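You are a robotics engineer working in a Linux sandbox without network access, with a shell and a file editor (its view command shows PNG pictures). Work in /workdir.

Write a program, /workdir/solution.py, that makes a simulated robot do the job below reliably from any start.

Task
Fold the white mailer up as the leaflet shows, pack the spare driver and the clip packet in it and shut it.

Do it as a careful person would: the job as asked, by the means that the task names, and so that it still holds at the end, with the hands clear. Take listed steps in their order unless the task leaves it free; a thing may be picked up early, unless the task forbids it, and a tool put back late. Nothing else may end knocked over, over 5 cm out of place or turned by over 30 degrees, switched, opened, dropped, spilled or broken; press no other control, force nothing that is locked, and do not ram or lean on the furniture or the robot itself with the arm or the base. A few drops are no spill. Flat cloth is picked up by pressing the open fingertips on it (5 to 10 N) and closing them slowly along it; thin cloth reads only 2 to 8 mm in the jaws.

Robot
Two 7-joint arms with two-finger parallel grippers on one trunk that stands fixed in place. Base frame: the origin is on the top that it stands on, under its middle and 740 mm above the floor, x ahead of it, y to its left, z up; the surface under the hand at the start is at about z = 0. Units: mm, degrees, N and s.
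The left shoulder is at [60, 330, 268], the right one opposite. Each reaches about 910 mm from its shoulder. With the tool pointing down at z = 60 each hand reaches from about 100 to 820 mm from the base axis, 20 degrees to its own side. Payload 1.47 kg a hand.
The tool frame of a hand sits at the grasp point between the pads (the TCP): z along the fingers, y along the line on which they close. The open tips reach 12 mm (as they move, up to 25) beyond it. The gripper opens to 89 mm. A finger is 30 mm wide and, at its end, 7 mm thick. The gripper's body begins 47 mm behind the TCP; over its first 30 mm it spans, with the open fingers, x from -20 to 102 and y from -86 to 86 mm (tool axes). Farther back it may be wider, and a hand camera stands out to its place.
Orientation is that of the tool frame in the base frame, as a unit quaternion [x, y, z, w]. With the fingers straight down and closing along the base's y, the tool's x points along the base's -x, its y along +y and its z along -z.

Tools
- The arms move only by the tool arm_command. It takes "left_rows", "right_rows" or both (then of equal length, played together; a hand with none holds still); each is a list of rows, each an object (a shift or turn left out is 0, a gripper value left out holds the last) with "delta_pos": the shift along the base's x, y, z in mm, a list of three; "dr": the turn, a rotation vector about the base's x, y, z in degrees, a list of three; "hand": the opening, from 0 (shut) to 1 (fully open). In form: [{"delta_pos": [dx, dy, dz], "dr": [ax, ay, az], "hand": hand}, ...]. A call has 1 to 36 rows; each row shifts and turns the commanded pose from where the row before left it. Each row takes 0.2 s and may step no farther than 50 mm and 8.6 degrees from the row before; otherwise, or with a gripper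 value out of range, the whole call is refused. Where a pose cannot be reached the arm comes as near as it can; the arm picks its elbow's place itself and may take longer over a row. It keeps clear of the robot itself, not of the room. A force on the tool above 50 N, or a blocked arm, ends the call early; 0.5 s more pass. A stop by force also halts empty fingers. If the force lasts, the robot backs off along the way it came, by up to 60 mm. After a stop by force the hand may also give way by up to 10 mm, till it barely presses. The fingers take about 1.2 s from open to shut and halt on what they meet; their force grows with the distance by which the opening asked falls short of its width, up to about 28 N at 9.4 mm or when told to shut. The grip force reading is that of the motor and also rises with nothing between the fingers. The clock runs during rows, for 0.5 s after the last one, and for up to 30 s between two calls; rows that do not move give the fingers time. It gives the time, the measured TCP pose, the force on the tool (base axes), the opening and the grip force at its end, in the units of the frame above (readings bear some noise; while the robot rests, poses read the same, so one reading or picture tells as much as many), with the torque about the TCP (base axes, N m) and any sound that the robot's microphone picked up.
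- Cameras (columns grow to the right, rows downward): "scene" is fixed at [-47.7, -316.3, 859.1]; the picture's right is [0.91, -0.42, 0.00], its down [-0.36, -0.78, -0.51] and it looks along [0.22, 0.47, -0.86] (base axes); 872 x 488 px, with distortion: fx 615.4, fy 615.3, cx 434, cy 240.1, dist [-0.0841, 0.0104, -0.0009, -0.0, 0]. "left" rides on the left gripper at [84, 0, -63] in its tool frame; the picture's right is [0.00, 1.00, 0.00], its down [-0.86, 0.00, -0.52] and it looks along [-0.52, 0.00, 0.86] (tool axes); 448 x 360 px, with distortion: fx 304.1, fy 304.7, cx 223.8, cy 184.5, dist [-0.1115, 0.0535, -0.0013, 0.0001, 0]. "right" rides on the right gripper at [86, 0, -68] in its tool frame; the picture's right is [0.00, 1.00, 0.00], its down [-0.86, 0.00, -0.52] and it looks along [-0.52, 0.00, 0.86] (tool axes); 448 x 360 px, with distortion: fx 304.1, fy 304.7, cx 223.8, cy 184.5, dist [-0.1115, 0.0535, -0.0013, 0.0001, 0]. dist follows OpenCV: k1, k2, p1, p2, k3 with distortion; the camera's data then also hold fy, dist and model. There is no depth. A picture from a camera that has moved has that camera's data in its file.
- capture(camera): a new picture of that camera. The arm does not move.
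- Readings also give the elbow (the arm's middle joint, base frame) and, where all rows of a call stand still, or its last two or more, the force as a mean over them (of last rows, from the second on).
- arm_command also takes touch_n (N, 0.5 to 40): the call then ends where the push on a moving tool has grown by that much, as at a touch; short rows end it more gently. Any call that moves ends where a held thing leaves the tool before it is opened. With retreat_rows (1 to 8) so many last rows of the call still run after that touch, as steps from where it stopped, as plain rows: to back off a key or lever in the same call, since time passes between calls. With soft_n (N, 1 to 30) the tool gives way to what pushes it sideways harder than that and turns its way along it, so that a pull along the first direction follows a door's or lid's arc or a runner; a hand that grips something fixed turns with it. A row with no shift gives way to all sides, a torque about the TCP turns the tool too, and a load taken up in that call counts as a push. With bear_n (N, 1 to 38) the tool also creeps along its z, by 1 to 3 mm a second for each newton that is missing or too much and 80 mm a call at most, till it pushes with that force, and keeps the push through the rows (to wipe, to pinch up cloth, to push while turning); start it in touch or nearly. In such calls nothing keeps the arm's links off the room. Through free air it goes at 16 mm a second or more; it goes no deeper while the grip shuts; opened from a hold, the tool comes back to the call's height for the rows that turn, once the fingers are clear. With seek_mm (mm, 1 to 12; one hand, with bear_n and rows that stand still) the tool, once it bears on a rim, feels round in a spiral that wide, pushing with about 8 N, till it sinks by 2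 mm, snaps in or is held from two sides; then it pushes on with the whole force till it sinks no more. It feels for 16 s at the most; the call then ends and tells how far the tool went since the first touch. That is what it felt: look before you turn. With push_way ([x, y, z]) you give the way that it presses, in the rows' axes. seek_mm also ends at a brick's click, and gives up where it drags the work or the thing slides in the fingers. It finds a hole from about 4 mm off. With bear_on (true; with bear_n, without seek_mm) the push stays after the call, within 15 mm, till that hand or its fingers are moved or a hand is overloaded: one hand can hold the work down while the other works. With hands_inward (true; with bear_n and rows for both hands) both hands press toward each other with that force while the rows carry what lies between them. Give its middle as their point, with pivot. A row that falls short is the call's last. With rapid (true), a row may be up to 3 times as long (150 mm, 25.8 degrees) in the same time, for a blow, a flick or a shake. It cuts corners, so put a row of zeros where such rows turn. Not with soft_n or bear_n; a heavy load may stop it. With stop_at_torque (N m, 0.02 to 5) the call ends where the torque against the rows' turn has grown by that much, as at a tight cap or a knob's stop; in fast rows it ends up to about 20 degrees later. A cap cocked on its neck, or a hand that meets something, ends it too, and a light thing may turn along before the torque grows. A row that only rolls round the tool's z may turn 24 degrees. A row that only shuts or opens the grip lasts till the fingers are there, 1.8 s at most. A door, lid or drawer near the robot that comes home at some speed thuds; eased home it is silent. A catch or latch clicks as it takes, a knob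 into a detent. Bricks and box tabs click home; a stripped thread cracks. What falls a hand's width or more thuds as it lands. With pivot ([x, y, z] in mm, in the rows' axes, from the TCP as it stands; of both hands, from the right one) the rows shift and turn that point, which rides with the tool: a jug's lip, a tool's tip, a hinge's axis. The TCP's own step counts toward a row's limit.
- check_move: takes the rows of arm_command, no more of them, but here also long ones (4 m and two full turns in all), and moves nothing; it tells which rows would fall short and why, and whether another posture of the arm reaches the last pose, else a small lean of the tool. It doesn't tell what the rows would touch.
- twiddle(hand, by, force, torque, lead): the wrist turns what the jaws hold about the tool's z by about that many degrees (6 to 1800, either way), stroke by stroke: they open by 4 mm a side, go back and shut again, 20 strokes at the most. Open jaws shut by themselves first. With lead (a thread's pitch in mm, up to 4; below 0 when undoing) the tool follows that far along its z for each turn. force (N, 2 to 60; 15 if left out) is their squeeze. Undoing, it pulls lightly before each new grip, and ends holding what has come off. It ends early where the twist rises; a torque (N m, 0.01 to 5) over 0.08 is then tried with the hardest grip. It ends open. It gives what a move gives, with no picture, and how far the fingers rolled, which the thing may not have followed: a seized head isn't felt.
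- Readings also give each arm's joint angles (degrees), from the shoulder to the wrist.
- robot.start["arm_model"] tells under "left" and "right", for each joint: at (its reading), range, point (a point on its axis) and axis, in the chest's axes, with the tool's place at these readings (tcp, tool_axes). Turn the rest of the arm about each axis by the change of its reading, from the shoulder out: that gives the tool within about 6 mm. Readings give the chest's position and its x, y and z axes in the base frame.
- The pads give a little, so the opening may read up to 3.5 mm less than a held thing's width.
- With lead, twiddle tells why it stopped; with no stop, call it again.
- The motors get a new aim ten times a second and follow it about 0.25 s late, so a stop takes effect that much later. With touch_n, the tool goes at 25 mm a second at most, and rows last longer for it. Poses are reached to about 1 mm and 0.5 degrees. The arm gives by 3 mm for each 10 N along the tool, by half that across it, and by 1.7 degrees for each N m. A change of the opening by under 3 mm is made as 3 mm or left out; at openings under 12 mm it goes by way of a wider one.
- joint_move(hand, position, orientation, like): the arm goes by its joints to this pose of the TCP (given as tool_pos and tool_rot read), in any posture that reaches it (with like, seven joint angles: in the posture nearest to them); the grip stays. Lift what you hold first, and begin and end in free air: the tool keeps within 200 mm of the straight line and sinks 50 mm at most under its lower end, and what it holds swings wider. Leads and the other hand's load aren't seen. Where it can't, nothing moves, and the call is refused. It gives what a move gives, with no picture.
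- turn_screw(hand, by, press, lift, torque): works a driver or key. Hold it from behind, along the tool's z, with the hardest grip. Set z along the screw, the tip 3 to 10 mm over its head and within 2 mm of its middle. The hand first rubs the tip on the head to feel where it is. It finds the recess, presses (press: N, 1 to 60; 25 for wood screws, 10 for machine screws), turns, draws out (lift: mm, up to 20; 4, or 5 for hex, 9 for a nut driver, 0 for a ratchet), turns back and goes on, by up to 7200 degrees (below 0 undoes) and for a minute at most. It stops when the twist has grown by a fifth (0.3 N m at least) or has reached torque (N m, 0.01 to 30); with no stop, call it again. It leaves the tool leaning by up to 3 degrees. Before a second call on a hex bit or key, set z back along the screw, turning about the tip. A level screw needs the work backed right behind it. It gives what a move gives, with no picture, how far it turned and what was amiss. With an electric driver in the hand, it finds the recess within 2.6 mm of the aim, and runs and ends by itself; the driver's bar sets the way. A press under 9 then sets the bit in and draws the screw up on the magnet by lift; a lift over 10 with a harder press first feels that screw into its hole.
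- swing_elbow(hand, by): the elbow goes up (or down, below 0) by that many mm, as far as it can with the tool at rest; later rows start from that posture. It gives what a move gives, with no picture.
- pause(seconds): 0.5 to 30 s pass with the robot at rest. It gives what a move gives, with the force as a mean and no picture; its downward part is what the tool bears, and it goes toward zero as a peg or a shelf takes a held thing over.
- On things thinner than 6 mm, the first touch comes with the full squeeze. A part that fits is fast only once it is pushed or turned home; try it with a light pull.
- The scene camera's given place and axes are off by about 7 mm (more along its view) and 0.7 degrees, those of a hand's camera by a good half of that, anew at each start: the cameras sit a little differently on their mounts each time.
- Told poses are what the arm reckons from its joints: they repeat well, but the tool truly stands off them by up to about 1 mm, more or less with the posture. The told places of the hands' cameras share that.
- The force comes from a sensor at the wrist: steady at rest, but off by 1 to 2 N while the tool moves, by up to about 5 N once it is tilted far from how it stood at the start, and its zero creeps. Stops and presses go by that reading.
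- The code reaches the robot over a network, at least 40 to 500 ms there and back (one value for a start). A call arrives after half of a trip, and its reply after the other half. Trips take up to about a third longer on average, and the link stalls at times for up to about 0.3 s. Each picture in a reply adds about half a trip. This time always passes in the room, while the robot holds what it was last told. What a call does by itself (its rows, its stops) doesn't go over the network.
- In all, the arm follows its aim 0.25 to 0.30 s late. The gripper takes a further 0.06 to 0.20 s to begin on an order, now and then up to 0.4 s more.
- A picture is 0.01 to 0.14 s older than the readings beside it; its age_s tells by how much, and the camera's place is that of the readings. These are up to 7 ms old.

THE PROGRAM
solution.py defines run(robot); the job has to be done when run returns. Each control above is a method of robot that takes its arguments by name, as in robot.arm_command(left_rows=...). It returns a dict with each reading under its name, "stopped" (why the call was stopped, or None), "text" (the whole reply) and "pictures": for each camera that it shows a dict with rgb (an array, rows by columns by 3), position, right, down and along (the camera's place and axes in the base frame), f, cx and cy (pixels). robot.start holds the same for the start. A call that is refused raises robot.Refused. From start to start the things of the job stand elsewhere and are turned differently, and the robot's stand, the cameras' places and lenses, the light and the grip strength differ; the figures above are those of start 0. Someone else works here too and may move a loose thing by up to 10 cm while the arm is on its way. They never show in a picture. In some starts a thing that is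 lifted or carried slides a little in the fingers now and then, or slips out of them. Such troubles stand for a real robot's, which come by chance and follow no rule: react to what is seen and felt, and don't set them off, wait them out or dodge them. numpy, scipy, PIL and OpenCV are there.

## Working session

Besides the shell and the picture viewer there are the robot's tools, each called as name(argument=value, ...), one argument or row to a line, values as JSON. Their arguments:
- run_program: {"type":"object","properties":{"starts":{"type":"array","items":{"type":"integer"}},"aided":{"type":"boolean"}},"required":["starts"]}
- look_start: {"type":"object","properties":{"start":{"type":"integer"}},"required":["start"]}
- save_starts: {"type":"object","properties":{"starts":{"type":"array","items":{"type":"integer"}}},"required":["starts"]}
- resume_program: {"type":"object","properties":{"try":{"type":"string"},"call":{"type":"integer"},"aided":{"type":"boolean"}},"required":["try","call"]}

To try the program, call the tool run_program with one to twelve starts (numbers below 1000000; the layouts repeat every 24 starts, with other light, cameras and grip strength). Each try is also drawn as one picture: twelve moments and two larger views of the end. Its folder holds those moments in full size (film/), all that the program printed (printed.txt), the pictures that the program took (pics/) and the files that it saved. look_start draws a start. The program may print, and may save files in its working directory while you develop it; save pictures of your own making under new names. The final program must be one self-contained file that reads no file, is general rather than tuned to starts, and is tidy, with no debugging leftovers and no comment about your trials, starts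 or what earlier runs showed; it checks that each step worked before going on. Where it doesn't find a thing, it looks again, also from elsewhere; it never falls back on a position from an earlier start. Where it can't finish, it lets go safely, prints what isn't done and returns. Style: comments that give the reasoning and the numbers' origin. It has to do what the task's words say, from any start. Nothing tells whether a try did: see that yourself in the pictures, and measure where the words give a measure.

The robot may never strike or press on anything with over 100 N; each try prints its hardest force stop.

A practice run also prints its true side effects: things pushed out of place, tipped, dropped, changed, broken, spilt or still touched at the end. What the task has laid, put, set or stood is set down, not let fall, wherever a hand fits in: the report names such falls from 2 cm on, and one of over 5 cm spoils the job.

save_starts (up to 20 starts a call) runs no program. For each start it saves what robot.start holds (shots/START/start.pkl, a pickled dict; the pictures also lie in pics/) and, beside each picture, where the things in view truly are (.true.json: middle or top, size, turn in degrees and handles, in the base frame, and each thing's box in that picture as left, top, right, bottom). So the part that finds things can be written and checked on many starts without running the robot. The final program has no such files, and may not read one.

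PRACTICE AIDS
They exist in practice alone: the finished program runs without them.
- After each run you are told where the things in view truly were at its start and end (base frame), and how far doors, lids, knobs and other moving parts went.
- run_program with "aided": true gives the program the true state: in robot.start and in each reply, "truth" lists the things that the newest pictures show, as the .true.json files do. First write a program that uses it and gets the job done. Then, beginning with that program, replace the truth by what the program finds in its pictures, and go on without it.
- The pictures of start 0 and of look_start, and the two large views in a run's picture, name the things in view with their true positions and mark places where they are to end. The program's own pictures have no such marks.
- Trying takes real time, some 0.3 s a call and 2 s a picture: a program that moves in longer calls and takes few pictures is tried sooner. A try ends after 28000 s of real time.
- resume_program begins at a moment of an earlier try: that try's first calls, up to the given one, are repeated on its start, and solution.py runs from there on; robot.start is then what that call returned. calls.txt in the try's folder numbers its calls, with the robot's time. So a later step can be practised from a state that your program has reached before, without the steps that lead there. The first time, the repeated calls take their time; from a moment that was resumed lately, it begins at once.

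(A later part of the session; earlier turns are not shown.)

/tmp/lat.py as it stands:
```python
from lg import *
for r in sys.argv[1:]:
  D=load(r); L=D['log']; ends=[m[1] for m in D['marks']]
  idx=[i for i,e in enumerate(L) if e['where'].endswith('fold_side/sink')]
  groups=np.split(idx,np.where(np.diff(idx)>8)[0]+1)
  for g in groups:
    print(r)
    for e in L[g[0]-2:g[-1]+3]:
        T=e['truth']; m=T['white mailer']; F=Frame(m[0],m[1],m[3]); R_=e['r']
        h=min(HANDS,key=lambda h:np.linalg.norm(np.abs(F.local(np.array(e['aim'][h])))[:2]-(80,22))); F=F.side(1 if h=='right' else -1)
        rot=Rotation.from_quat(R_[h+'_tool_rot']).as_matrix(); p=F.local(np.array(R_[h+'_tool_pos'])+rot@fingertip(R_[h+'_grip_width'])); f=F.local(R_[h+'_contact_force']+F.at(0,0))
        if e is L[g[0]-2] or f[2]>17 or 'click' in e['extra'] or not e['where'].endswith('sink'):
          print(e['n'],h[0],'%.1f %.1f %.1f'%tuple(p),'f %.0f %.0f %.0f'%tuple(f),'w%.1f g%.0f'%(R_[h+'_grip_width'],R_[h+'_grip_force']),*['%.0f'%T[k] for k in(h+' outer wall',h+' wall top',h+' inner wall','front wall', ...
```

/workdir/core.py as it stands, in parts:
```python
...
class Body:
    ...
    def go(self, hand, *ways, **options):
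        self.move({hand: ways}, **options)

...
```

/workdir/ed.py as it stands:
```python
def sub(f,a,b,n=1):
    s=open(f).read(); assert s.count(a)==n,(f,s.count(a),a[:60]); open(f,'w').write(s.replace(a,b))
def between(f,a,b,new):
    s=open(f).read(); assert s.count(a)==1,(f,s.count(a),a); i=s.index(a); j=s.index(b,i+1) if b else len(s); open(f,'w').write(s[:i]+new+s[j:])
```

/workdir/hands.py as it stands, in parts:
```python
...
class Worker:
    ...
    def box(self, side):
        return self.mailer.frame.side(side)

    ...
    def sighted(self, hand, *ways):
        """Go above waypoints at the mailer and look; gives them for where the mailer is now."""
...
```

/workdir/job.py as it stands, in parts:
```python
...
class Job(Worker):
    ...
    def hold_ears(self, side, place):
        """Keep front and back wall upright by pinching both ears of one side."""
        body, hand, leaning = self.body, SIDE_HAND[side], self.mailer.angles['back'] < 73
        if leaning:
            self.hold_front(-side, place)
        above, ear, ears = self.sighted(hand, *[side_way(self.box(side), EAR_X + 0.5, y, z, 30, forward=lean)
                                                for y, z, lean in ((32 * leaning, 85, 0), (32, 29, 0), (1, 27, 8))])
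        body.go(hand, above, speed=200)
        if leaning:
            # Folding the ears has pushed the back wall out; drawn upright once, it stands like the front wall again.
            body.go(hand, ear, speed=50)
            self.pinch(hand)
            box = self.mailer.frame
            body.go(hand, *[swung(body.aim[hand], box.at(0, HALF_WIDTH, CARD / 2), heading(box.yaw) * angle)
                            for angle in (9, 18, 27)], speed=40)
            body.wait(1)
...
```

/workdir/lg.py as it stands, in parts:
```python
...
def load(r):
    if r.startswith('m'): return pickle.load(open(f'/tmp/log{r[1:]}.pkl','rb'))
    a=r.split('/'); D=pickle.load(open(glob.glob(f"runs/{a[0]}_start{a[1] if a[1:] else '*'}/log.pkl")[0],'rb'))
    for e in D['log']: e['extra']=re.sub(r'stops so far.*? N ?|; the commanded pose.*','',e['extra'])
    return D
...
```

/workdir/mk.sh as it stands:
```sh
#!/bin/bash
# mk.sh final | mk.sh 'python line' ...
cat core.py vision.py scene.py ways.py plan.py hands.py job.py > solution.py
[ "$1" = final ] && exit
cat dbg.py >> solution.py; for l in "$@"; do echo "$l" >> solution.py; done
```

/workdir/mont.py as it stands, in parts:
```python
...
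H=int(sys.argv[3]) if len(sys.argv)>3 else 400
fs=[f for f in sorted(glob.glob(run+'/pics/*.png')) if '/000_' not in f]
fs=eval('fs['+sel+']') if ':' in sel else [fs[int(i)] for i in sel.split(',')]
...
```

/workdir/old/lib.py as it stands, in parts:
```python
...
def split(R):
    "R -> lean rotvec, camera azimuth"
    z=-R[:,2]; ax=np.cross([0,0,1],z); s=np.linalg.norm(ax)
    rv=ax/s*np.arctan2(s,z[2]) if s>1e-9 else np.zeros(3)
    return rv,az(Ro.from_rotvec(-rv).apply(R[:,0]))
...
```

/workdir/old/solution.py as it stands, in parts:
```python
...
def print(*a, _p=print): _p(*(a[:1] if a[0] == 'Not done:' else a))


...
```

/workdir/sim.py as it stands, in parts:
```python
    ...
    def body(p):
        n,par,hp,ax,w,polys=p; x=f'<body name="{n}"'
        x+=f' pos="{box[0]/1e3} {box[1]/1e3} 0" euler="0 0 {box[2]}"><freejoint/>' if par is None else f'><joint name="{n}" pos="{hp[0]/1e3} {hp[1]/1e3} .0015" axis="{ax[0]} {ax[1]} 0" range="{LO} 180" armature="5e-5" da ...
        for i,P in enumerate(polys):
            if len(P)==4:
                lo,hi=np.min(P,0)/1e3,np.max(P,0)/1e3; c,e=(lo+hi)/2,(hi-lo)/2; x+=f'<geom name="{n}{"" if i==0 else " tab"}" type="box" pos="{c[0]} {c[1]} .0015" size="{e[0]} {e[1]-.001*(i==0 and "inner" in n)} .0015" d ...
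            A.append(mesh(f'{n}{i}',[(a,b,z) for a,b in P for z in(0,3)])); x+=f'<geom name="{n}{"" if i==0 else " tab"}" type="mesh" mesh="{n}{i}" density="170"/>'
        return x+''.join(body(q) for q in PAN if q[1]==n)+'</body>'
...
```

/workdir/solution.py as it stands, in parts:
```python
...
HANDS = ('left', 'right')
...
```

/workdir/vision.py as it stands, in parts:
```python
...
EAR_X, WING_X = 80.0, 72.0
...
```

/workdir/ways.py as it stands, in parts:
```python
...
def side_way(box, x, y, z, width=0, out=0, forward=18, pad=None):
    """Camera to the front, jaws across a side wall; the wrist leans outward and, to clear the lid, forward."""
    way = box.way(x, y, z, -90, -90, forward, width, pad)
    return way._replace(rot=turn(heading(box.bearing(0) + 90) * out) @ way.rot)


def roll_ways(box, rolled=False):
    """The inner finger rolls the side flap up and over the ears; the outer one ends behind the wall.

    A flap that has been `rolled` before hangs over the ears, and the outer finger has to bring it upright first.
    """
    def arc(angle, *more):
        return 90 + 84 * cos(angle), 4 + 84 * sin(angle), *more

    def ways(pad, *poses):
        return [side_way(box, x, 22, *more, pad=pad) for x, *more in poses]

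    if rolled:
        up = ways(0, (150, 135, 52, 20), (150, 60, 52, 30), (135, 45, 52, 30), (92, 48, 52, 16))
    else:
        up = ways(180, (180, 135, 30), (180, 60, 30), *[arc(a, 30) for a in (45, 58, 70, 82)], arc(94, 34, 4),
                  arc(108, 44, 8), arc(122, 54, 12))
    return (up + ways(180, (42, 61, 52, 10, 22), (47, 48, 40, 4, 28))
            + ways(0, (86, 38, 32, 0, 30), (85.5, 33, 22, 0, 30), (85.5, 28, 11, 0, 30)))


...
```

```bash
cd /workdir && ls runs/063_start241/pics | tail -6; ls runs/063_start241/film; grep -n -i "force\|stopp" runs/063_start245/calls.txt | head; sed -n 1,3p runs/063_start245/calls.txt; cat > fin.py <<'EOF'
"""fin.py RUN: for each try the last look into the open box, the last look at all, first and last scene frames blended"""
import sys,glob,cv2,numpy as np
T=[]
for d in sorted(glob.glob(f'runs/{sys.argv[1]}_start*')):
    P=sorted(p for p in glob.glob(d+'/pics/*.png')); F=sorted(glob.glob(d+'/film/*'))
    a,b=[cv2.resize(cv2.imread(p),(224,180),interpolation=cv2.INTER_AREA) for p in P[-2:]]
    f=[cv2.imread(p) for p in F if p.endswith(('png','jpg'))]; f=[x for x in f if x.shape==f[0].shape]
    g0,g1=[cv2.cvtColor(x,cv2.COLOR_BGR2GRAY) for x in (f[0],f[-1])]
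    c=cv2.resize(np.dstack([g1,g1,g0]),(322,180),interpolation=cv2.INTER_AREA)
    t=np.hstack([a,b,c]); cv2.putText(t,d.split('start')[1],(4,18),0,.6,(0,255,255),2); T.append(t)
T+=[T[0]*0]*(len(T)%2)
cv2.imwrite('pics/fin.png',np.vstack([np.hstack(T[i:i+2]) for i in range(0,len(T),2)]))
EOF
python fin.py 063
```

```text
529_left.json
529_left.png
540_left.json
540_left.png
571_left.json
571_left.png
00_0s.png
01_36s.png
02_86s.png
03_123s.png
04_174s.png
05_252s.png
06_353s.png
07_492s.png
08_675s.png
09_795s.png
10_931s.png
11_1035s.png
1 0.9 s arm_command
2 4.4 s joint_move
3 4.7 s capture
```

View /workdir/pics/fin.png

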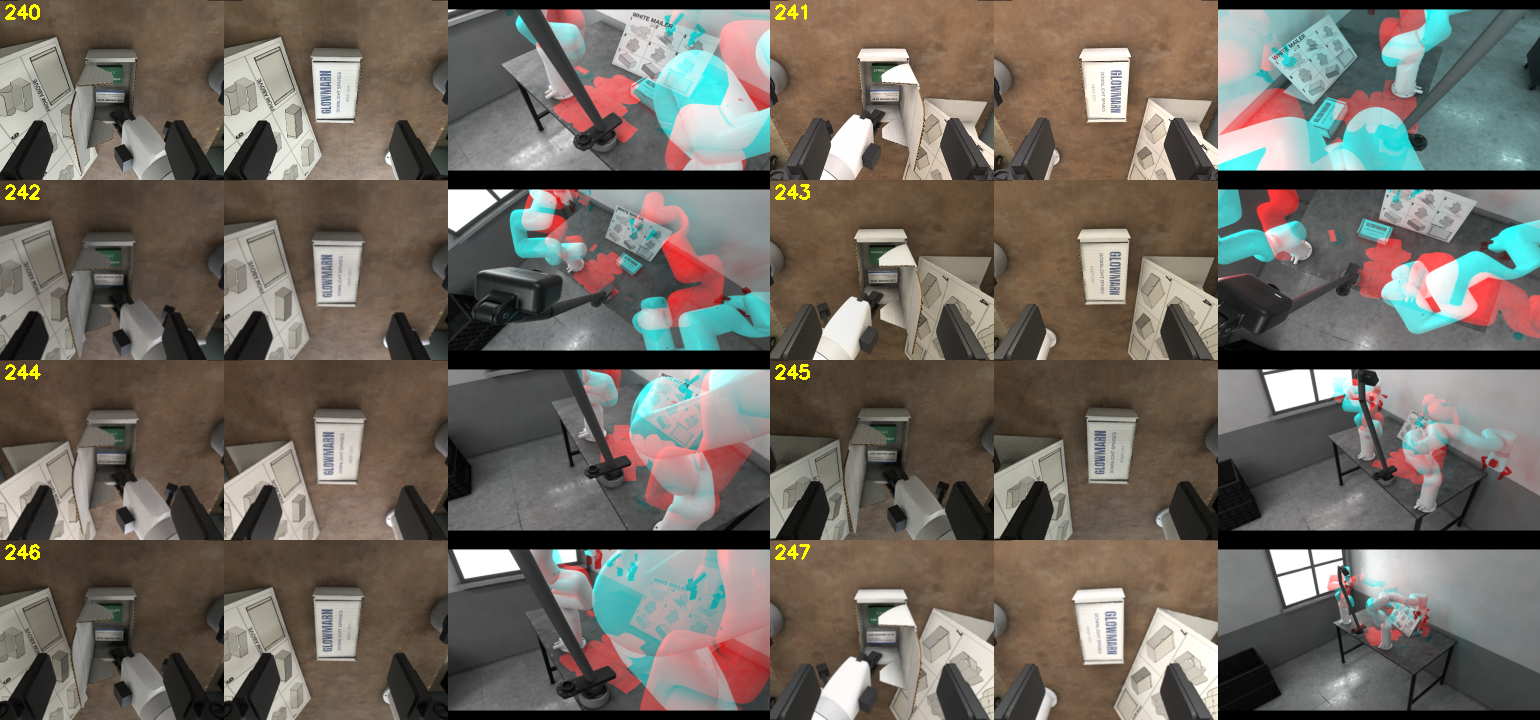

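```bash
cd /workdir && export OMP_NUM_THREADS=1 OPENBLAS_NUM_THREADS=1 PYTHONPATH=$PYTHONPATH:. && mkdir -p old/v7 && cp core.py vision.py scene.py ways.py plan.py hands.py job.py dbg.py old/v7/ && cat lat.py && python lat.py 061/58 061/80 061/60 2>&1 | cut -c1-240 | head -20
```

```text
from lg import *
f=lambda v:' '.join('%.0f'%x for x in v).replace('-0','0')
for r in sys.argv[1:]:
    L=load(r)['log']
    for i,e in enumerate(L):
        if e['where'].endswith(('latch/grip','press_wall/grip')) and 'latch' not in L[i-1]['where']:
            j=i
            while 'latch' in L[j]['where']: j+=1
            e=L[i-1]; T=e['truth']; m=T['white mailer']; F=Frame(m[0],m[1],m[3])
            P={h:F.local(np.array(e['r'][h+'_tool_pos'])+Rotation.from_quat(e['r'][h+'_tool_rot']).as_matrix()@fingertip(max(0,e['r'][h+'_grip_width']))) for h in HANDS}
            h=max(HANDS,key=lambda h:P[h][1]); c=[k for k in range(i,j) if 'click' in L[k]['extra']]
            print(r,i,h[0],'fw %.1f bw %.1f'%(T['front wall'],T['back wall']),'t',m[4],'hand',f(P[h]),'hold',f(P[OTHER[h]]),f(F.local(e['r'][OTHER[h]+'_contact_force']+F.at(0,0))),'|',*['%.0f/%.0f'%(L[k]['truth'][h+' wall top'],L[k]['truth'][h+' inner wall']) for k in (i-1,i,i+2,j-1)],'click %d/%d f%.0f %s'%(c[0]-i,j-i,L[c[0]-1]['r'][h+'_contact_force'][2],L[c[0]]['where'][-4:]) if c else 'NONE')
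061/58 292 l fw 91.0 bw 82.3 t 0 hand -76 21 35 hold 80 2 17 -1 1 6 | 79/90 80/100 81/100 95/86 click 0/20 f15 grip
061/58 353 r fw 90.3 bw 88.8 t 0 hand 77 21 31 hold -81 -7 37 1 0 0 | 44/128 56/122 60/119 95/86 click 6/19 f20 sink
061/80 281 r fw 91.3 bw 85.2 t 1 hand 81 23 29 hold -80 2 19 2 1 0 | 68/112 68/112 68/112 94/86 click 8/22 f31 sink
061/80 347 l fw 90.6 bw 88.5 t 0 hand -77 22 31 hold 80 -6 37 -2 1 0 | 41/129 54/124 59/120 95/86 click 7/20 f25 sink
061/60 281 l fw 86.4 bw 79.8 t 0 hand -78 23 31 hold 73 2 20 1 0 13 | 47/125 56/122 60/119 95/86 click 16/28 f32 sink
061/60 350 r fw 88.8 bw 88.8 t 0 hand 77 23 32 hold -81 -9 37 -2 0 0 | 43/128 54/123 59/120 95/86 click 7/20 f24 sink
```

```bash
cd /workdir && export OMP_NUM_THREADS=1 OPENBLAS_NUM_THREADS=1 PYTHONPATH=$PYTHONPATH:. && python lat.py $(ls -d runs/054_* runs/059_* runs/060_* runs/061_* | sed 's#runs/##; s#_start#/#' | grep -v /41) 2>&1 | awk '{if($1!=l)print; l=$1}' | cut -c1-150; python lg.py 061/80 262:284 | cut -c1-200
```

```text
054/104 272 r fw 88.9 bw 85.6 t 0 hand 77 23 31 hold -80 2 19 2 1 4 | 46/126 55/123 60/120 95/86 click 6/11 f17 sink
054/105 312 l fw 89.8 bw 85.8 t 0 hand -78 23 30 hold 80 3 19 -1 1 4 | 48/125 58/122 60/119 94/86 click 6/11 f19 sink
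054/108 272 l fw 88.8 bw 86.1 t 0 hand -74 22 36 hold 81 2 19 0 0 6 | 94/68 94/68 94/69 90/91 click 26/31 f28 sink
054/116 329 r fw 88.4 bw 85.4 t 0 hand 78 22 32 hold -81 1 19 1 0 6 | 44/127 55/123 60/119 95/86 click 6/12 f18 sink
054/117 368 l fw 89.5 bw 86.5 t 0 hand -76 24 32 hold 81 2 18 -4 0 5 | 47/126 54/123 60/120 95/86 click 6/11 f18 sink
054/134 296 l fw 91.3 bw 85.5 t 0 hand -77 24 32 hold 80 3 17 -1 0 6 | 43/128 56/122 60/120 70/110 NONE
054/138 319 l fw 89.0 bw 84.2 t 0 hand -77 22 31 hold 80 1 19 -1 1 7 | 45/127 54/123 59/120 93/87 click 6/14 f16 sink
054/97 277 r fw 88.7 bw 86.1 t 0 hand 82 20 28 hold -80 1 18 0 0 5 | 61/117 61/119 61/119 95/86 click 6/12 f16 sink
059/37 268 r fw 90.6 bw 89.9 t 0 hand 77 25 32 hold -80 1 16 0 1 6 | 40/129 53/124 59/120 95/86 click 6/11 f18 sink
059/39 275 l fw 89.9 bw 86.5 t 0 hand -79 21 32 hold 79 1 17 0 0 5 | 43/127 51/125 59/120 88/93 click 8/11 f32 sink
059/43 276 l fw 89.3 bw 86.1 t 0 hand -78 22 32 hold 80 2 18 0 -1 6 | 44/127 55/123 60/119 95/86 click 6/12 f19 sink
059/46 275 l fw 90.2 bw 86.3 t 0 hand -78 22 30 hold 80 1 18 -2 0 6 | 44/128 53/124 60/120 95/86 click 6/12 f18 sink
059/47 271 r fw 88.6 bw 85.3 t 0 hand 77 22 31 hold -81 0 19 1 0 4 | 46/126 57/122 60/119 95/86 click 6/11 f16 sink
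059/50 272 l fw 89.4 bw 86.9 t 0 hand -79 22 32 hold 80 2 18 0 0 7 | 47/126 54/123 59/120 94/86 click 6/12 f18 sink
059/51 301 r fw 92.6 bw 87.9 t 0 hand 76 22 32 hold -80 2 16 -1 0 8 | 36/131 53/124 59/120 86/94 click 30/40 f36 wait
060/131 292 r fw 87.7 bw 85.3 t 0 hand 77 22 32 hold -81 2 19 0 1 5 | 43/128 57/122 60/120 95/86 click 6/11 f18 sink
060/141 310 l fw 88.9 bw 85.9 t 0 hand -76 22 35 hold 80 1 19 -1 0 4 | 87/78 85/81 83/84 94/86 click 11/34 f26 sink
060/53 274 l fw 88.4 bw 87.0 t 0 hand -78 22 32 hold 80 0 18 -2 0 0 | 42/128 52/124 58/121 95/86 click 6/12 f15 sink
060/62 311 l fw 80.7 bw 84.5 t 0 hand -77 23 31 hold 81 9 20 0 0 11 | 45/126 56/122 60/120 84/96 click 8/15 f22 sink
060/66 291 l fw 89.0 bw 83.7 t 0 hand -78 21 31 hold 81 2 19 -1 -1 6 | 48/125 56/122 60/120 92/88 click 7/15 f17 sink
060/68 314 r fw 90.3 bw 87.4 t 0 hand 76 23 30 hold -80 2 17 0 -1 6 | 41/129 56/122 60/120 95/86 click 6/11 f18 sink
060/73 275 r fw 89.4 bw 86.2 t 0 hand 78 24 31 hold -80 3 18 0 0 4 | 41/128 54/123 60/120 95/86 click 5/14 f14 sink
060/79 321 r fw 88.6 bw 84.7 t 0 hand 75 20 34 hold -81 1 19 1 0 5 | 87/79 81/87 81/100 95/86 click 2/12 f23 sink
061/58 292 l fw 91.0 bw 82.3 t 0 hand -76 21 35 hold 80 2 17 -1 1 6 | 79/90 80/100 81/100 95/86 click 0/20 f15 grip
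061/60 281 l fw 86.4 bw 79.8 t 0 hand -78 23 31 hold 73 2 20 1 0 13 | 47/125 56/122 60/119 95/86 click 16/28 f32 sink
061/62 294 l fw 90.1 bw 80.2 t 0 hand -77 23 32 hold 80 3 19 -1 0 7 | 44/126 56/122 60/120 95/86 click 11/27 f33 sink
061/66 298 l fw 89.2 bw 81.4 t 0 hand -78 22 31 hold 81 2 19 0 0 6 | 47/125 55/123 60/120 94/86 click 7/28 f17 sink
061/73 277 r fw 89.7 bw 81.6 t 0 hand 78 22 31 hold -80 2 18 0 0 3 | 45/126 55/122 60/120 95/86 click 6/20 f17 sink
061/80 281 r fw 91.3 bw 85.2 t 1 hand 81 23 29 hold -80 2 19 2 1 0 | 68/112 68/112 68/112 94/86 click 8/22 f31 sink
061/81 291 l fw 89.8 bw 82.1 t 0 hand -77 22 32 hold 81 2 18 0 0 5 | 46/126 54/123 60/120 95/86 click 6/21 f17 sink
262 pry/catch_edge L(-80 1 19)f(0 0 0)w3 R(226 2 0)f(4 0 7)w0 
263 catch_edge/push L(-80 1 19)f(0 0 0)w3 R(224 2 0)f(4 0 8)w0 
264 L(-80 2 19)f(-1 0 0)w3 R(223 3 0)f(6 0 8)w0 
265 L(-80 1 19)f(-2 1 0)w3 R(223 2 0)f(5 0 8)w0 
266 L(-79 2 19)f(-2 1 0)w3 R(224 3 0)f(8 0 9)w0 
267 catch_edge/press L(-79 2 19)f(-3 1 0)w3 R(223 3 0)f(4 1 2)w0 
268 L(-79 2 19)f(-3 0 0)w3 R(223 2 0)f(3 1 0)w0 
269 L(-79 2 19)f(-4 0 0)w3 R(224 2 0)f(5 0 3)w0 wm=302 24 5 -90 1 
270 L(-79 2 19)f(-4 0 1)w3 R(223 2 0)f(4 1 0)w0 
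271 take_flap/pry L(-78 2 19)f(-3 0 1)w3 R(192 2 56)f(3 1 2)w0 riw=32 rwt=28 lbe=91 lfe=92 
272 L(-80 2 19)f(0 1 1)w3 R(230 3 71)f(0 1 0)w0 wm=302 22 6 -90 1 riw=10 rwt=8 
273 crease_side/take_flap L(-80 1 19)f(0 0 1)w3 R(180 -13 70)f(0 1 0)w80 
274 L(-79 3 19)f(-1 0 0)w3 R(151 -12 39)f(1 1 1)w20 wm=302 23 4 -90 1 riw=54 rwt=29 
275 pinch/grip L(-80 2 19)f(-3 0 0)w3 R(152 -12 39)f(2 1 0)w3 riw=59 row=3 
276 roll_side/crease_side L(-79 3 20)f(-2 0 0)w3 R(93 -11 105)f(1 1 0)w3 riw=3 rwt=5 row=82 
277 crease_side/wait L(-79 2 20)f(-1 0 0)w3 R(93 -11 105)f(1 2 0)w3 
278 roll_side/crease_side L(-80 2 19)f(0 0 0)w3 R(128 -11 89)f(0 1 0)w3 riw=27 rwt=15 row=49 
279 crease_side/grip L(-80 3 19)f(0 0 1)w3 R(128 -12 88)f(0 0 0)w30 riw=22 row=45 
280 roll_side/crease_side L(-80 2 19)f(0 0 1)w3 R(128 -12 135)f(0 0 0)w30 rwt=13 
281 fold_side/roll_side L(-80 2 19)f(2 1 0)w3 R(81 23 29)f(-2 1 2)w11 wm=303 21 4 -90 1 rbe=90 riw=112 rwt=68 row=90 lbe=90 lfe=90 
282 press_wall/grip L(-80 2 19)f(3 1 0)w3 R(81 23 29)f(-3 1 1)w10 
283 press_wall/sink L(-81 2 19)f(3 1 0)w3 R(80 24 27)f(-3 1 3)w10 
284 L(-80 2 19)f(2 1 0)w3 R(81 24 26)f(0 1 8)w10 
```

```bash
cd /workdir && export OMP_NUM_THREADS=1 OPENBLAS_NUM_THREADS=1 PYTHONPATH=$PYTHONPATH:. && cat > he.py <<'EOF'
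from lg import *
for r in sys.argv[1:]:
    L=[e for e in load(r)['log'] if 'hold_ears' in e['where'] and 'left_tool_pos' in e['r'] and not any(w in e['where'] for w in('hold_front','sighted','park'))]
    h=min(HANDS,key=lambda h:L[-1]['r'][h+'_tool_pos'][2]); o=[]; last=None
    for e in L:
        T=e['truth']; s='%.0f/%.0f'%(T['front wall'],T['back wall']); w=e['where'].split('/')[-1][:2]
        o.append(w+(s if s!=last else '')+('(%.0f)'%e['r'][h+'_contact_force'][2] if w=='si' else '')); last=s
    print(r,h[0],*o)
EOF
python he.py 060/131 060/53 060/62 060/66 060/68 060/73 061/58 061/60 061/62 061/66 061/73 061/80 061/81 | cut -c1-330; diff <(sed -n '/def hold_ears/,/def release_ears/p' runs/060_start66/solution.py) <(sed -n '/def hold_ears/,/def release_ears/p' job.py)
```

```text
060/131 l ho89/62 ho90/62 gr89/62 ho91/85 wa gr90/79 ho gr80/78 si(7) si(14) si80/79(20) si(23) si87/85(13) pr pr pr
060/53 r ho90/63 ho gr ho91/84 wa gr90/79 ho gr79/78 si(7) si80/78(14) si(20) si81/79(23) si84/81(22) si88/87(17) pr pr89/87 si88/87(4) si(2) si(3)
060/62 r ho90/69 ho gr90/70 ho91/89 wa gr90/78 ho88/76 gr80/76 si(5) si(10) si80/80(10) si80/81(15) si(19) si80/82(22) si81/82(25) si82/82(28) si81/84(26) si(28) si(28) si(30) si(29) si(28) pr pr pr
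060/66 r ho90/61 ho gr ho92/80 wa gr90/78 ho90/77 gr80/76 si(8) si(12) si(18) si83/78(18) si88/83(14) pr
060/68 l ho89/63 ho gr ho90/85 wa gr89/79 ho gr80/78 si(8) si(12) si81/79(16) si86/83(13) si88/85(13) si(13) si(13) si89/86(13) pr pr90/86
060/73 l ho90/62 ho gr ho90/85 wa gr90/79 ho gr80/79 si(7) si(13) si81/79(15) si85/83(13) si87/84(13) si88/85(13) pr89/85 pr ho90/88 ho gr si(7) si(14) si91/89(18) si91/91(22) si(25) si(25) si(25) si(25) si(24) pr pr pr ho ho gr si(7) si(14) si(21) si(25) si(25) si(25) si(25) si(25) pr pr pr ho ho gr si(8) si(14) si(21) si(25) s
061/58 r ho90/63 ho gr ho91/85 wa gr90/79 ho90/74 ho gr80/73 si(8) si80/74(15) si(19) si83/75(20) si87/79(17) si88/79(19) si88/80(18) si90/81(18) pr pr
061/60 r ho90/60 ho gr ho92/82 wa gr90/78 ho90/74 ho gr79/74 si80/74(7) si(14) si(18) si81/74(23) si82/75(26) si84/76(29) si86/78(30) si87/79(31) si88/80(32) si88/81(34) pr pr pr87/80
061/62 r ho90/70 ho gr ho91/91 wa gr90/78 ho90/74 ho gr80/74 si(7) si(13) si81/74(14) si84/75(15) si87/78(14) si89/79(14) si(14) pr90/80 pr
061/66 r ho90/64 ho90/65 gr ho91/84 wa gr90/78 ho90/74 ho gr79/74 si(7) si80/74(14) si(17) si83/76(18) si87/79(16) si88/80(17) si(17) pr89/81 pr pr
061/73 l ho90/63 ho gr89/63 ho90/85 wa gr90/78 ho90/74 ho gr80/74 si(6) si(13) si81/74(15) si85/77(14) si88/80(13) si(13) si89/81(13) pr pr pr
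061/80 l ho89/63 ho gr ho90/86 wa gr90/78 ho90/74 ho gr80/74 si(8) si(16) si(21) si81/74(24) si83/75(27) si84/77(29) si92/86(18) pr pr si(2) si(1) si(1)
061/81 r ho90/62 ho gr ho91/84 wa gr90/79 ho90/74 ho90/73 gr80/73 si(7) si(12) si81/74(17) si85/77(16) si86/78(15) si89/81(14) pr pr
17a18
>             body.go(hand, ear, speed=50)        # off the front ear, in case that has been pushed aside
28c29
<             if height < 0.7:
---
>             if height < 0.7 or body.force(hand)[2] > 35:
```

```bash
cd /workdir && export PYTHONPATH=$PYTHONPATH:. && python - <<'EOF'
from ed import *
sub('job.py','''        above, ear, ears = self.sighted(hand, *[side_way(self.box(side), EAR_X + 0.5, y, z, 30, forward=lean)
                                                for y, z, lean in ((32 * leaning, 85, 0), (32, 29, 0), (1, 27, 8))])
''','''        above, ear, behind, ears = self.sighted(hand, *ear_grip_ways(self.box(side), leaning))
''')
sub('job.py','''            body.go(hand, ear, speed=50)        # off the front ear''','''            body.go(hand, behind, speed=50)     # off the front ear''')
sub('ways.py','''def roll_ways(box, rolled=False):''','''def ear_grip_ways(box, leaning):
    """Over the ears; astride that of a `leaning` back wall; the same once it is upright; astride both ears."""
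    return [side_way(box, EAR_X + 0.5, y, z, 30, forward=lean)
            for y, z, lean in ((32 if leaning else 0, 85, 0), (32, 29, 0), (26, 29, 8), (1, 27, 8))]


def roll_ways(box, rolled=False):''')
EOF
./mk.sh ATTEMPTS=5
```

```text
(no output)
```

run_program(
  starts=[152,153,154,155,156,157,158,159],
  aided=true,
)

```text
start 152: the program ran to its end; ended at 977 s after 536 calls; force stops 0; side effects: none; picture: runs/064_start152/film.png
truly, at the start (base frame, mm): white mailer middle [110.0, -185.0, 2.0], turned -27.0 degrees; spare driver middle [273.0, 117.0, 11.0], turned -140.0 degrees; white mailer inside top [112.0, -182.0, 3.0], turned -27.0 degrees; clip packet middle [181.0, -511.0, 9.0], turned -83.0 degrees; leaflet middle [509.0, -15.0, 133.0], turned -89.0 degrees; white mailer right lid wing middle [267.0, -87.0, 2.0], turned to 0.0 degrees (shut 90.0, open 0.0); white mailer right back ear middle [237.0, -161.0, 2.0], turned to 0.0 degrees (shut 90.0, open 0.0); white mailer tuck flap middle [217.0, 24.0, 2.0], turned to -0.0 degrees (shut 90.0, open 0.0); white mailer lid middle [183.0, -43.0, 2.0], turned to -0.0 degrees (shut 90.0, open 0.0); white mailer right inner wall middle [274.0, -269.0, 2.0], turned to -0.0 degrees (shut 90.0, open 0.0); white mailer back wall middle [147.0, -114.0, 2.0], turned to -0.0 degrees (shut 90.0, open 0.0); white mailer left lid wing middle [98.0, -1.0, 2.0], turned to 0.0 degrees (shut 90.0, open 0.0); white mailer left back ear middle [56.0, -69.0, 2.0], turned to 0.0 degrees (shut 90.0, open 0.0)
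truly, at the end (base frame, mm): 
truly, parts that move: white mailer right lid wing turns from 90 (shut) to 0 (open) degrees: 0 at the start, -1.4 to 172 on the way, 101.3 at the end; white mailer right back ear turns from 90 (shut) to 0 (open) degrees: 0 at the start, -1.3 to 151.2 on the way, 89.4 at the end; white mailer tuck flap turns from 90 (shut) to 0 (open) degrees: -0 at the start, -33 to 115.2 on the way, 88.1 at the end; white mailer lid turns from 90 (shut) to 0 (open) degrees: -0 at the start, -13.3 to 91.5 on the way, 91.5 at the end; white mailer right inner wall turns from 90 (shut) to 0 (open) degrees: -0 at the start, -0 to 126.8 on the way, 91 at the end; white mailer back wall turns from 90 (shut) to 0 (open) degrees: -0 at the start, -0 to 136.2 on the way, 91.2 at the end; white mailer left lid wing turns from 90 (shut) to 0 (open) degrees: 0 at the start, -1.4 to 172 on the way, 95.7 at the end; white mailer left back ear turns from 90 (shut) to 0 (open) degrees: 0 at the start, -2.3 to 152.5 on the way, 89.4 at the end
8 #384 694s (306 -20 -90) bw=89 fw=90 lbe=89 lfe=89 liw=86 low=90 lwt=94 rbe=89 rfe=89 riw=88 row=90 rwt=91 tf=4
Could not pack the spare driver: stopped (left hand): the held thing left the tool; the commanded pose is now the measured one.
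The mailer is packed and shut.
end #536 976s (301 -19 -88) liw=89 llw=96 lwt=91 l=92 riw=91 rlw=101 rwt=88 tf=88 1859

start 153: the program ran to its end; ended at 936 s after 508 calls; force stops 0; side effects: none; picture: runs/064_start153/film.png
truly, at the start (base frame, mm): white mailer middle [102.0, 154.0, 2.0], turned -122.0 degrees; spare driver middle [197.0, 433.0, 11.0], turned 169.0 degrees; white mailer inside top [105.0, 151.0, 3.0], turned -122.0 degrees; clip packet middle [236.0, -105.0, 9.0], turned 168.0 degrees; leaflet middle [481.0, 115.0, 133.0], turned -83.0 degrees; white mailer tuck flap middle [300.0, 28.0, 2.0], turned to -0.0 degrees (shut 90.0, open 0.0); white mailer left lid wing middle [287.0, 149.0, 2.0], turned to 0.0 degrees (shut 90.0, open 0.0); white mailer lid middle [237.0, 68.0, 2.0], turned to -0.0 degrees (shut 90.0, open 0.0); white mailer left back ear middle [223.0, 197.0, 2.0], turned to 0.0 degrees (shut 90.0, open 0.0); white mailer right lid wing middle [186.0, -12.0, 2.0], turned to 0.0 degrees (shut 90.0, open 0.0); white mailer back wall middle [170.0, 110.0, 2.0], turned to -0.0 degrees (shut 90.0, open 0.0); white mailer right back ear middle [115.0, 26.0, 2.0], turned to 0.0 degrees (shut 90.0, open 0.0); white mailer left outer wall middle [163.0, 251.0, 2.0], turned to -0.0 degrees (shut 90.0, open 0.0); white mailer left wall top middle [182.0, 280.0, 2.0], turned to -0.0 degrees (shut 90.0, open 0.0); white mailer left inner wall middle [200.0, 309.0, 2.0], turned to -0.0 degrees (shut 90.0, open 0.0)
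truly, at the end (base frame, mm): white mailer middle [297.0, 19.0, 2.0], turned -93.0 degrees; spare driver middle [301.0, 52.0, 14.0], turned -5.0 degrees; white mailer inside top [301.0, 19.0, 3.0], turned -93.0 degrees; clip packet middle [297.0, -8.0, 12.0], turned 177.0 degrees
truly, parts that move: white mailer tuck flap turns from 90 (shut) to 0 (open) degrees: -0 at the start, -33.6 to 120.9 on the way, 88.1 at the end; white mailer left lid wing turns from 90 (shut) to 0 (open) degrees: 0 at the start, -1.4 to 172 on the way, 95.7 at the end; white mailer lid turns from 90 (shut) to 0 (open) degrees: -0 at the start, -13.5 to 91.5 on the way, 91.5 at the end; white mailer left back ear turns from 90 (shut) to 0 (open) degrees: 0 at the start, -2.6 to 151.6 on the way, 89.4 at the end; white mailer right lid wing turns from 90 (shut) to 0 (open) degrees: 0 at the start, -1.4 to 172 on the way, 95.4 at the end; white mailer back wall turns from 90 (shut) to 0 (open) degrees: -0 at the start, -0.1 to 136.5 on the way, 91.2 at the end; white mailer right back ear turns from 90 (shut) to 0 (open) degrees: 0 at the start, -1.3 to 151.7 on the way, 89.4 at the end; white mailer left outer wall turns from 90 (shut) to 0 (open) degrees: -0 at the start, -3.8 to 90.5 on the way, 89.6 at the end
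The mailer is packed and shut.
end #508 935s (297 19 -93) bw=91 fw=89 lbe=89 lfe=89 liw=93 llw=96 low=90 lwt=86 l=92 rbe=89 rfe=89 riw=89 rlw=95 row=90 rwt=91 tf=88 1770

start 154: the program ran to its end; ended at 952 s after 515 calls; force stops 0; side effects: none; picture: runs/064_start154/film.png
truly, at the start (base frame, mm): white mailer middle [74.0, 161.0, 2.0], turned -146.0 degrees; spare driver middle [175.0, 384.0, 11.0], turned -137.0 degrees; clip packet middle [52.0, -113.0, 9.0], turned -115.0 degrees; leaflet middle [524.0, 220.0, 133.0], turned -85.0 degrees; white mailer left lid wing middle [242.0, 82.0, 2.0], turned to 0.0 degrees (shut 90.0, open 0.0); white mailer left back ear middle [203.0, 152.0, 2.0], turned to 0.0 degrees (shut 90.0, open 0.0); white mailer tuck flap middle [205.0, -33.0, 2.0], turned to -0.0 degrees (shut 90.0, open 0.0); white mailer left inner wall middle [227.0, 264.0, 2.0], turned to -0.0 degrees (shut 90.0, open 0.0); white mailer lid middle [163.0, 29.0, 2.0], turned to -0.0 degrees (shut 90.0, open 0.0); white mailer left wall top middle [199.0, 245.0, 2.0], turned to -0.0 degrees (shut 90.0, open 0.0); white mailer left outer wall middle [170.0, 225.0, 2.0], turned to -0.0 degrees (shut 90.0, open 0.0); white mailer back wall middle [119.0, 94.0, 2.0], turned to -0.0 degrees (shut 90.0, open 0.0)
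truly, at the end (base frame, mm): white mailer middle [300.0, 19.0, 2.0], turned -92.0 degrees; spare driver middle [306.0, 53.0, 14.0], turned -4.0 degrees; white mailer inside top [304.0, 19.0, 3.0], turned -92.0 degrees; clip packet middle [302.0, -7.0, 12.0], turned -3.0 degrees
truly, parts that move: white mailer left lid wing turns from 90 (shut) to 0 (open) degrees: 0 at the start, -1.4 to 172 on the way, 95.3 at the end; white mailer left back ear turns from 90 (shut) to 0 (open) degrees: 0 at the start, -1.3 to 152.9 on the way, 89.4 at the end; white mailer tuck flap turns from 90 (shut) to 0 (open) degrees: -0 at the start, -33.1 to 120.9 on the way, 88.1 at the end; white mailer left inner wall turns from 90 (shut) to 0 (open) degrees: -0 at the start, -0.1 to 127.3 on the way, 90.7 at the end; white mailer lid turns from 90 (shut) to 0 (open) degrees: -0 at the start, -13.5 to 91.5 on the way, 91.5 at the end; white mailer left wall top turns from 90 (shut) to 0 (open) degrees: -0 at the start, -0.1 to 94.8 on the way, 88.6 at the end; white mailer left outer wall turns from 90 (shut) to 0 (open) degrees: -0 at the start, -0.1 to 90.5 on the way, 89.6 at the end; white mailer back wall turns from 90 (shut) to 0 (open) degrees: -0 at the start, -0 to 136.2 on the way, 91.2 at the end
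refused after 53 it found no way there; nothing moved
The mailer is packed and shut.
end #514 952s (300 19 -92) bw=91 fw=89 lbe=89 lfe=89 liw=91 llw=95 low=90 lwt=89 l=92 rbe=89 rfe=89 riw=89 rlw=96 row=90 rwt=91 tf=88 1786

start 155: the program ran to its end; ended at 945 s after 514 calls; force stops 0; side effects: none; picture: runs/064_start155/film.png
truly, at the start (base frame, mm): white mailer middle [109.0, -110.0, 2.0], turned -95.0 degrees; spare driver middle [13.0, 226.0, 11.0], turned 70.0 degrees; white mailer inside top [113.0, -111.0, 3.0], turned -95.0 degrees; clip packet middle [112.0, -496.0, 9.0], turned -130.0 degrees; leaflet middle [505.0, -90.0, 133.0], turned -92.0 degrees; white mailer tuck flap middle [343.0, -129.0, 2.0], turned to -0.0 degrees (shut 90.0, open 0.0); white mailer left lid wing middle [275.0, -29.0, 2.0], turned to 0.0 degrees (shut 90.0, open 0.0); white mailer lid middle [268.0, -123.0, 2.0], turned to -0.0 degrees (shut 90.0, open 0.0); white mailer left back ear middle [196.0, -16.0, 2.0], turned to 0.0 degrees (shut 90.0, open 0.0); white mailer back wall middle [190.0, -117.0, 2.0], turned to -0.0 degrees (shut 90.0, open 0.0); white mailer right lid wing middle [260.0, -218.0, 2.0], turned to 0.0 degrees (shut 90.0, open 0.0); white mailer left outer wall middle [119.0, 4.0, 2.0], turned to -0.0 degrees (shut 90.0, open 0.0); white mailer left wall top middle [121.0, 39.0, 2.0], turned to -0.0 degrees (shut 90.0, open 0.0); white mailer right back ear middle [180.0, -218.0, 2.0], turned to 0.0 degrees (shut 90.0, open 0.0); white mailer left inner wall middle [124.0, 73.0, 2.0], turned to -0.0 degrees (shut 90.0, open 0.0); white mailer right outer wall middle [100.0, -225.0, 2.0], turned to -0.0 degrees (shut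 90.0, open 0.0)
truly, at the end (base frame, mm): 
truly, parts that move: white mailer tuck flap turns from 90 (shut) to 0 (open) degrees: -0 at the start, -33.5 to 115 on the way, 88.1 at the end; white mailer left lid wing turns from 90 (shut) to 0 (open) degrees: 0 at the start, -1.5 to 172 on the way, 96 at the end; white mailer lid turns from 90 (shut) to 0 (open) degrees: -0 at the start, -13.5 to 91.5 on the way, 91.5 at the end; white mailer left back ear turns from 90 (shut) to 0 (open) degrees: 0 at the start, -2.6 to 153.4 on the way, 89.4 at the end; white mailer back wall turns from 90 (shut) to 0 (open) degrees: -0 at the start, -0.1 to 136.4 on the way, 91.2 at the end; white mailer right lid wing turns from 90 (shut) to 0 (open) degrees: 0 at the start, -1.5 to 172 on the way, 101.4 at the end; white mailer left outer wall turns from 90 (shut) to 0 (open) degrees: -0 at the start, -4.6 to 90.5 on the way, 89.6 at the end; white mailer left wall top turns from 90 (shut) to 0 (open) degrees: -0 at the start, -0.5 to 94.6 on the way, 90.5 at the end
The mailer is packed and shut.
end #514 945s (296 -19 -90) bw=91 fw=89 lbe=89 lfe=89 liw=89 llw=96 low=90 lwt=90 l=92 rbe=89 rfe=89 riw=91 rlw=101 row=90 rwt=88 tf=88 1767

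start 156: the program ran to its end; ended at 938 s after 519 calls; force stops 0; side effects: none; picture: runs/064_start156/film.png
truly, at the start (base frame, mm): white mailer middle [83.0, 175.0, 2.0], turned -114.0 degrees; spare driver middle [211.0, 572.0, 11.0], turned -9.0 degrees; white mailer inside top [86.0, 173.0, 3.0], turned -114.0 degrees; clip packet middle [160.0, -185.0, 9.0], turned -13.0 degrees; white mailer tuck flap middle [298.0, 81.0, 2.0], turned to -0.0 degrees (shut 90.0, open 0.0); leaflet middle [488.0, 310.0, 133.0], turned -75.0 degrees; white mailer lid middle [229.0, 111.0, 2.0], turned to -0.0 degrees (shut 90.0, open 0.0); white mailer left lid wing middle [266.0, 198.0, 2.0], turned to 0.0 degrees (shut 90.0, open 0.0); white mailer right lid wing middle [191.0, 24.0, 2.0], turned to 0.0 degrees (shut 90.0, open 0.0); white mailer left inner wall middle [156.0, 343.0, 2.0], turned to -0.0 degrees (shut 90.0, open 0.0); white mailer left wall top middle [143.0, 312.0, 2.0], turned to -0.0 degrees (shut 90.0, open 0.0); white mailer back wall middle [157.0, 143.0, 2.0], turned to -0.0 degrees (shut 90.0, open 0.0); white mailer left back ear middle [196.0, 236.0, 2.0], turned to 0.0 degrees (shut 90.0, open 0.0); white mailer left outer wall middle [129.0, 280.0, 2.0], turned to -0.0 degrees (shut 90.0, open 0.0); white mailer right back ear middle [115.0, 51.0, 2.0], turned to 0.0 degrees (shut 90.0, open 0.0)
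truly, at the end (base frame, mm): white mailer middle [297.0, 19.0, 2.0], turned -91.0 degrees; spare driver middle [302.0, 56.0, 14.0], turned 177.0 degrees; white mailer inside top [301.0, 19.0, 3.0], turned -91.0 degrees; clip packet middle [299.0, -5.0, 12.0], turned 179.0 degrees; leaflet middle [488.0, 310.0, 133.0], turned -75.0 degrees
truly, parts that move: white mailer tuck flap turns from 90 (shut) to 0 (open) degrees: -0 at the start, -34 to 119.7 on the way, 88.1 at the end; white mailer lid turns from 90 (shut) to 0 (open) degrees: -0 at the start, -13.6 to 91.5 on the way, 91.5 at the end; white mailer left lid wing turns from 90 (shut) to 0 (open) degrees: 0 at the start, -1.4 to 172 on the way, 95.6 at the end; white mailer right lid wing turns from 90 (shut) to 0 (open) degrees: 0 at the start, -1.4 to 172 on the way, 95.6 at the end; white mailer left inner wall turns from 90 (shut) to 0 (open) degrees: -0 at the start, -0 to 109.9 on the way, 89.5 at the end; white mailer left wall top turns from 90 (shut) to 0 (open) degrees: -0 at the start, -0.1 to 94.7 on the way, 89.6 at the end; white mailer back wall turns from 90 (shut) to 0 (open) degrees: -0 at the start, -0 to 136.3 on the way, 91.2 at the end; white mailer left back ear turns from 90 (shut) to 0 (open) degrees: 0 at the start, -1.3 to 152.1 on the way, 89.4 at the end
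The mailer is packed and shut.
end #519 938s (297 19 -91) bw=91 fw=89 lbe=89 lfe=89 liw=90 llw=96 low=90 lwt=90 l=92 rbe=89 rfe=89 riw=89 rlw=96 row=90 rwt=90 tf=88 1939

start 157: the program ran to its end; ended at 933 s after 494 calls; force stops 0; side effects: none; picture: runs/064_start157/film.png
truly, at the start (base frame, mm): white mailer middle [137.0, -154.0, 2.0], turned -102.0 degrees; spare driver middle [168.0, 160.0, 11.0], turned 41.0 degrees; white mailer inside top [141.0, -155.0, 3.0], turned -102.0 degrees; clip packet middle [248.0, -499.0, 9.0], turned -85.0 degrees; leaflet middle [524.0, -144.0, 133.0], turned -93.0 degrees; white mailer left lid wing middle [312.0, -93.0, 2.0], turned to 0.0 degrees (shut 90.0, open 0.0); white mailer tuck flap middle [366.0, -202.0, 2.0], turned to -0.0 degrees (shut 90.0, open 0.0); white mailer lid middle [293.0, -186.0, 2.0], turned to -0.0 degrees (shut 90.0, open 0.0); white mailer left back ear middle [234.0, -71.0, 2.0], turned to 0.0 degrees (shut 90.0, open 0.0); white mailer back wall middle [216.0, -171.0, 2.0], turned to -0.0 degrees (shut 90.0, open 0.0); white mailer left inner wall middle [174.0, 26.0, 2.0], turned to -0.0 degrees (shut 90.0, open 0.0); white mailer left wall top middle [167.0, -8.0, 2.0], turned to -0.0 degrees (shut 90.0, open 0.0); white mailer left outer wall middle [160.0, -42.0, 2.0], turned to -0.0 degrees (shut 90.0, open 0.0); white mailer right lid wing middle [273.0, -279.0, 2.0], turned to 0.0 degrees (shut 90.0, open 0.0); white mailer right back ear middle [194.0, -270.0, 2.0], turned to 0.0 degrees (shut 90.0, open 0.0); white mailer left front ear middle [80.0, -39.0, 2.0], turned to -0.0 degrees (shut 90.0, open 0.0)
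truly, at the end (base frame, mm): 
truly, parts that move: white mailer left lid wing turns from 90 (shut) to 0 (open) degrees: 0 at the start, -1.4 to 172 on the way, 95.5 at the end; white mailer tuck flap turns from 90 (shut) to 0 (open) degrees: -0 at the start, -33.6 to 119.9 on the way, 88.1 at the end; white mailer lid turns from 90 (shut) to 0 (open) degrees: -0 at the start, -12.9 to 91.5 on the way, 91.5 at the end; white mailer left back ear turns from 90 (shut) to 0 (open) degrees: 0 at the start, -2.7 to 151.1 on the way, 89.4 at the end; white mailer back wall turns from 90 (shut) to 0 (open) degrees: -0 at the start, -0 to 136.5 on the way, 91.2 at the end; white mailer left inner wall turns from 90 (shut) to 0 (open) degrees: -0 at the start, -0 to 127.4 on the way, 88.7 at the end; white mailer left wall top turns from 90 (shut) to 0 (open) degrees: -0 at the start, -0.3 to 94.6 on the way, 90.6 at the end; white mailer left outer wall turns from 90 (shut) to 0 (open) degrees: -0 at the start, -7.3 to 90.5 on the way, 89.6 at the end
The mailer is packed and shut.
end #494 932s (301 -18 -88) bw=91 fw=89 lbe=89 lfe=89 liw=89 llw=96 low=90 lwt=91 l=92 rbe=89 rfe=89 riw=91 rlw=96 row=90 rwt=88 tf=88 1778

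start 158: the program ran to its end; ended at 1178 s after 521 calls; force stops 0; side effects: none; picture: runs/064_start158/film.png
truly, at the start (base frame, mm): white mailer middle [3.0, 166.0, 2.0], turned -112.0 degrees; spare driver middle [162.0, 438.0, 11.0], turned 154.0 degrees; clip packet middle [10.0, -179.0, 9.0], turned 3.0 degrees; leaflet middle [412.0, 272.0, 133.0], turned -77.0 degrees; white mailer tuck flap middle [221.0, 79.0, 2.0], turned to -0.0 degrees (shut 90.0, open 0.0); white mailer lid middle [151.0, 107.0, 2.0], turned to -0.0 degrees (shut 90.0, open 0.0); white mailer left lid wing middle [186.0, 195.0, 2.0], turned to 0.0 degrees (shut 90.0, open 0.0); white mailer right lid wing middle [116.0, 19.0, 2.0], turned to 0.0 degrees (shut 90.0, open 0.0)
truly, at the end (base frame, mm): white mailer middle [298.0, -3.0, 2.0], turned -82.0 degrees; spare driver middle [298.0, 31.0, 14.0], turned -173.0 degrees; white mailer inside top [302.0, -3.0, 3.0], turned -82.0 degrees; clip packet middle [305.0, -29.0, 12.0], turned -172.0 degrees; leaflet middle [412.0, 272.0, 133.0], turned -77.0 degrees
truly, parts that move: white mailer tuck flap turns from 90 (shut) to 0 (open) degrees: -0 at the start, -33.7 to 118.5 on the way, 88.1 at the end; white mailer lid turns from 90 (shut) to 0 (open) degrees: -0 at the start, -13.3 to 91.5 on the way, 91.5 at the end; white mailer left lid wing turns from 90 (shut) to 0 (open) degrees: 0 at the start, -1.4 to 172 on the way, 95.7 at the end; white mailer right lid wing turns from 90 (shut) to 0 (open) degrees: 0 at the start, -1.4 to 172 on the way, 95.7 at the end; white mailer back wall turns from 90 (shut) to 0 (open) degrees: -0 at the start, -0.1 to 136.4 on the way, 91.2 at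 the end; white mailer right back ear turns from 90 (shut) to 0 (open) degrees: 0 at the start, -1.3 to 150.8 on the way, 89.4 at the end; white mailer left back ear turns from 90 (shut) to 0 (open) degrees: 0 at the start, -2.5 to 147.8 on the way, 89.4 at the end; white mailer right outer wall turns from 90 (shut) to 0 (open) degrees: -0 at the start, -0 to 90.5 on the way, 89.6 at the end
The mailer is packed and shut.
end #521 1177s (298 -3 -82) bw=91 fw=89 lbe=89 lfe=89 liw=91 llw=96 low=90 lwt=88 l=92 rbe=89 rfe=89 riw=89 rlw=96 row=90 rwt=91 tf=88 2349

start 159: the program ran to its end; ended at 897 s after 499 calls; force stops 0; side effects: none; picture: runs/064_start159/film.png
truly, at the start (base frame, mm): white mailer middle [140.0, 175.0, 2.0], turned -57.0 degrees; spare driver middle [175.0, 524.0, 11.0], turned -131.0 degrees; clip packet middle [99.0, -60.0, 9.0], turned 171.0 degrees; leaflet middle [516.0, 185.0, 133.0], turned -96.0 degrees; white mailer right inner wall middle [241.0, 21.0, 2.0], turned to -0.0 degrees (shut 90.0, open 0.0); white mailer right lid wing middle [325.0, 182.0, 2.0], turned to 0.0 degrees (shut 90.0, open 0.0); white mailer right wall top middle [223.0, 49.0, 2.0], turned to -0.0 degrees (shut 90.0, open 0.0); white mailer right outer wall middle [203.0, 78.0, 2.0], turned to -0.0 degrees (shut 90.0, open 0.0); white mailer lid middle [274.0, 262.0, 2.0], turned to -0.0 degrees (shut 90.0, open 0.0); white mailer back wall middle [208.0, 219.0, 2.0], turned to -0.0 degrees (shut 90.0, open 0.0); white mailer right front ear middle [130.0, 47.0, 2.0], turned to -0.0 degrees (shut 90.0, open 0.0); white mailer tuck flap middle [337.0, 303.0, 2.0], turned to -0.0 degrees (shut 90.0, open 0.0); white mailer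 front wall middle [73.0, 131.0, 2.0], turned to 0.0 degrees (shut 90.0, open 0.0)
truly, at the end (base frame, mm): white mailer middle [302.0, 19.0, 2.0], turned -92.0 degrees; spare driver middle [305.0, 52.0, 14.0], turned -4.0 degrees; white mailer inside top [306.0, 19.0, 3.0], turned -92.0 degrees; clip packet middle [303.0, -8.0, 12.0], turned -2.0 degrees
truly, parts that move: white mailer right inner wall turns from 90 (shut) to 0 (open) degrees: -0 at the start, -0 to 127.1 on the way, 88.6 at the end; white mailer right lid wing turns from 90 (shut) to 0 (open) degrees: 0 at the start, -1.4 to 172 on the way, 100.7 at the end; white mailer right wall top turns from 90 (shut) to 0 (open) degrees: -0 at the start, -0 to 94.7 on the way, 90.8 at the end; white mailer right outer wall turns from 90 (shut) to 0 (open) degrees: -0 at the start, -0.2 to 90.5 on the way, 89.6 at the end; white mailer lid turns from 90 (shut) to 0 (open) degrees: -0 at the start, -13.6 to 91.5 on the way, 91.5 at the end; white mailer back wall turns from 90 (shut) to 0 (open) degrees: -0 at the start, -0.1 to 136.5 on the way, 91.2 at the end; white mailer right front ear turns from 90 (shut) to 0 (open) degrees: -0 at the start, -2.8 to 160.2 on the way, 89.4 at the end; white mailer tuck flap turns from 90 (shut) to 0 (open) degrees: -0 at the start, -34.1 to 115.1 on the way, 88.1 at the end
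The mailer is packed and shut.
end #499 897s (302 19 -92) bw=91 fw=89 lbe=89 lfe=89 liw=92 llw=95 low=90 lwt=88 l=92 rbe=89 rfe=89 riw=89 rlw=101 row=90 rwt=91 tf=88 1820
```

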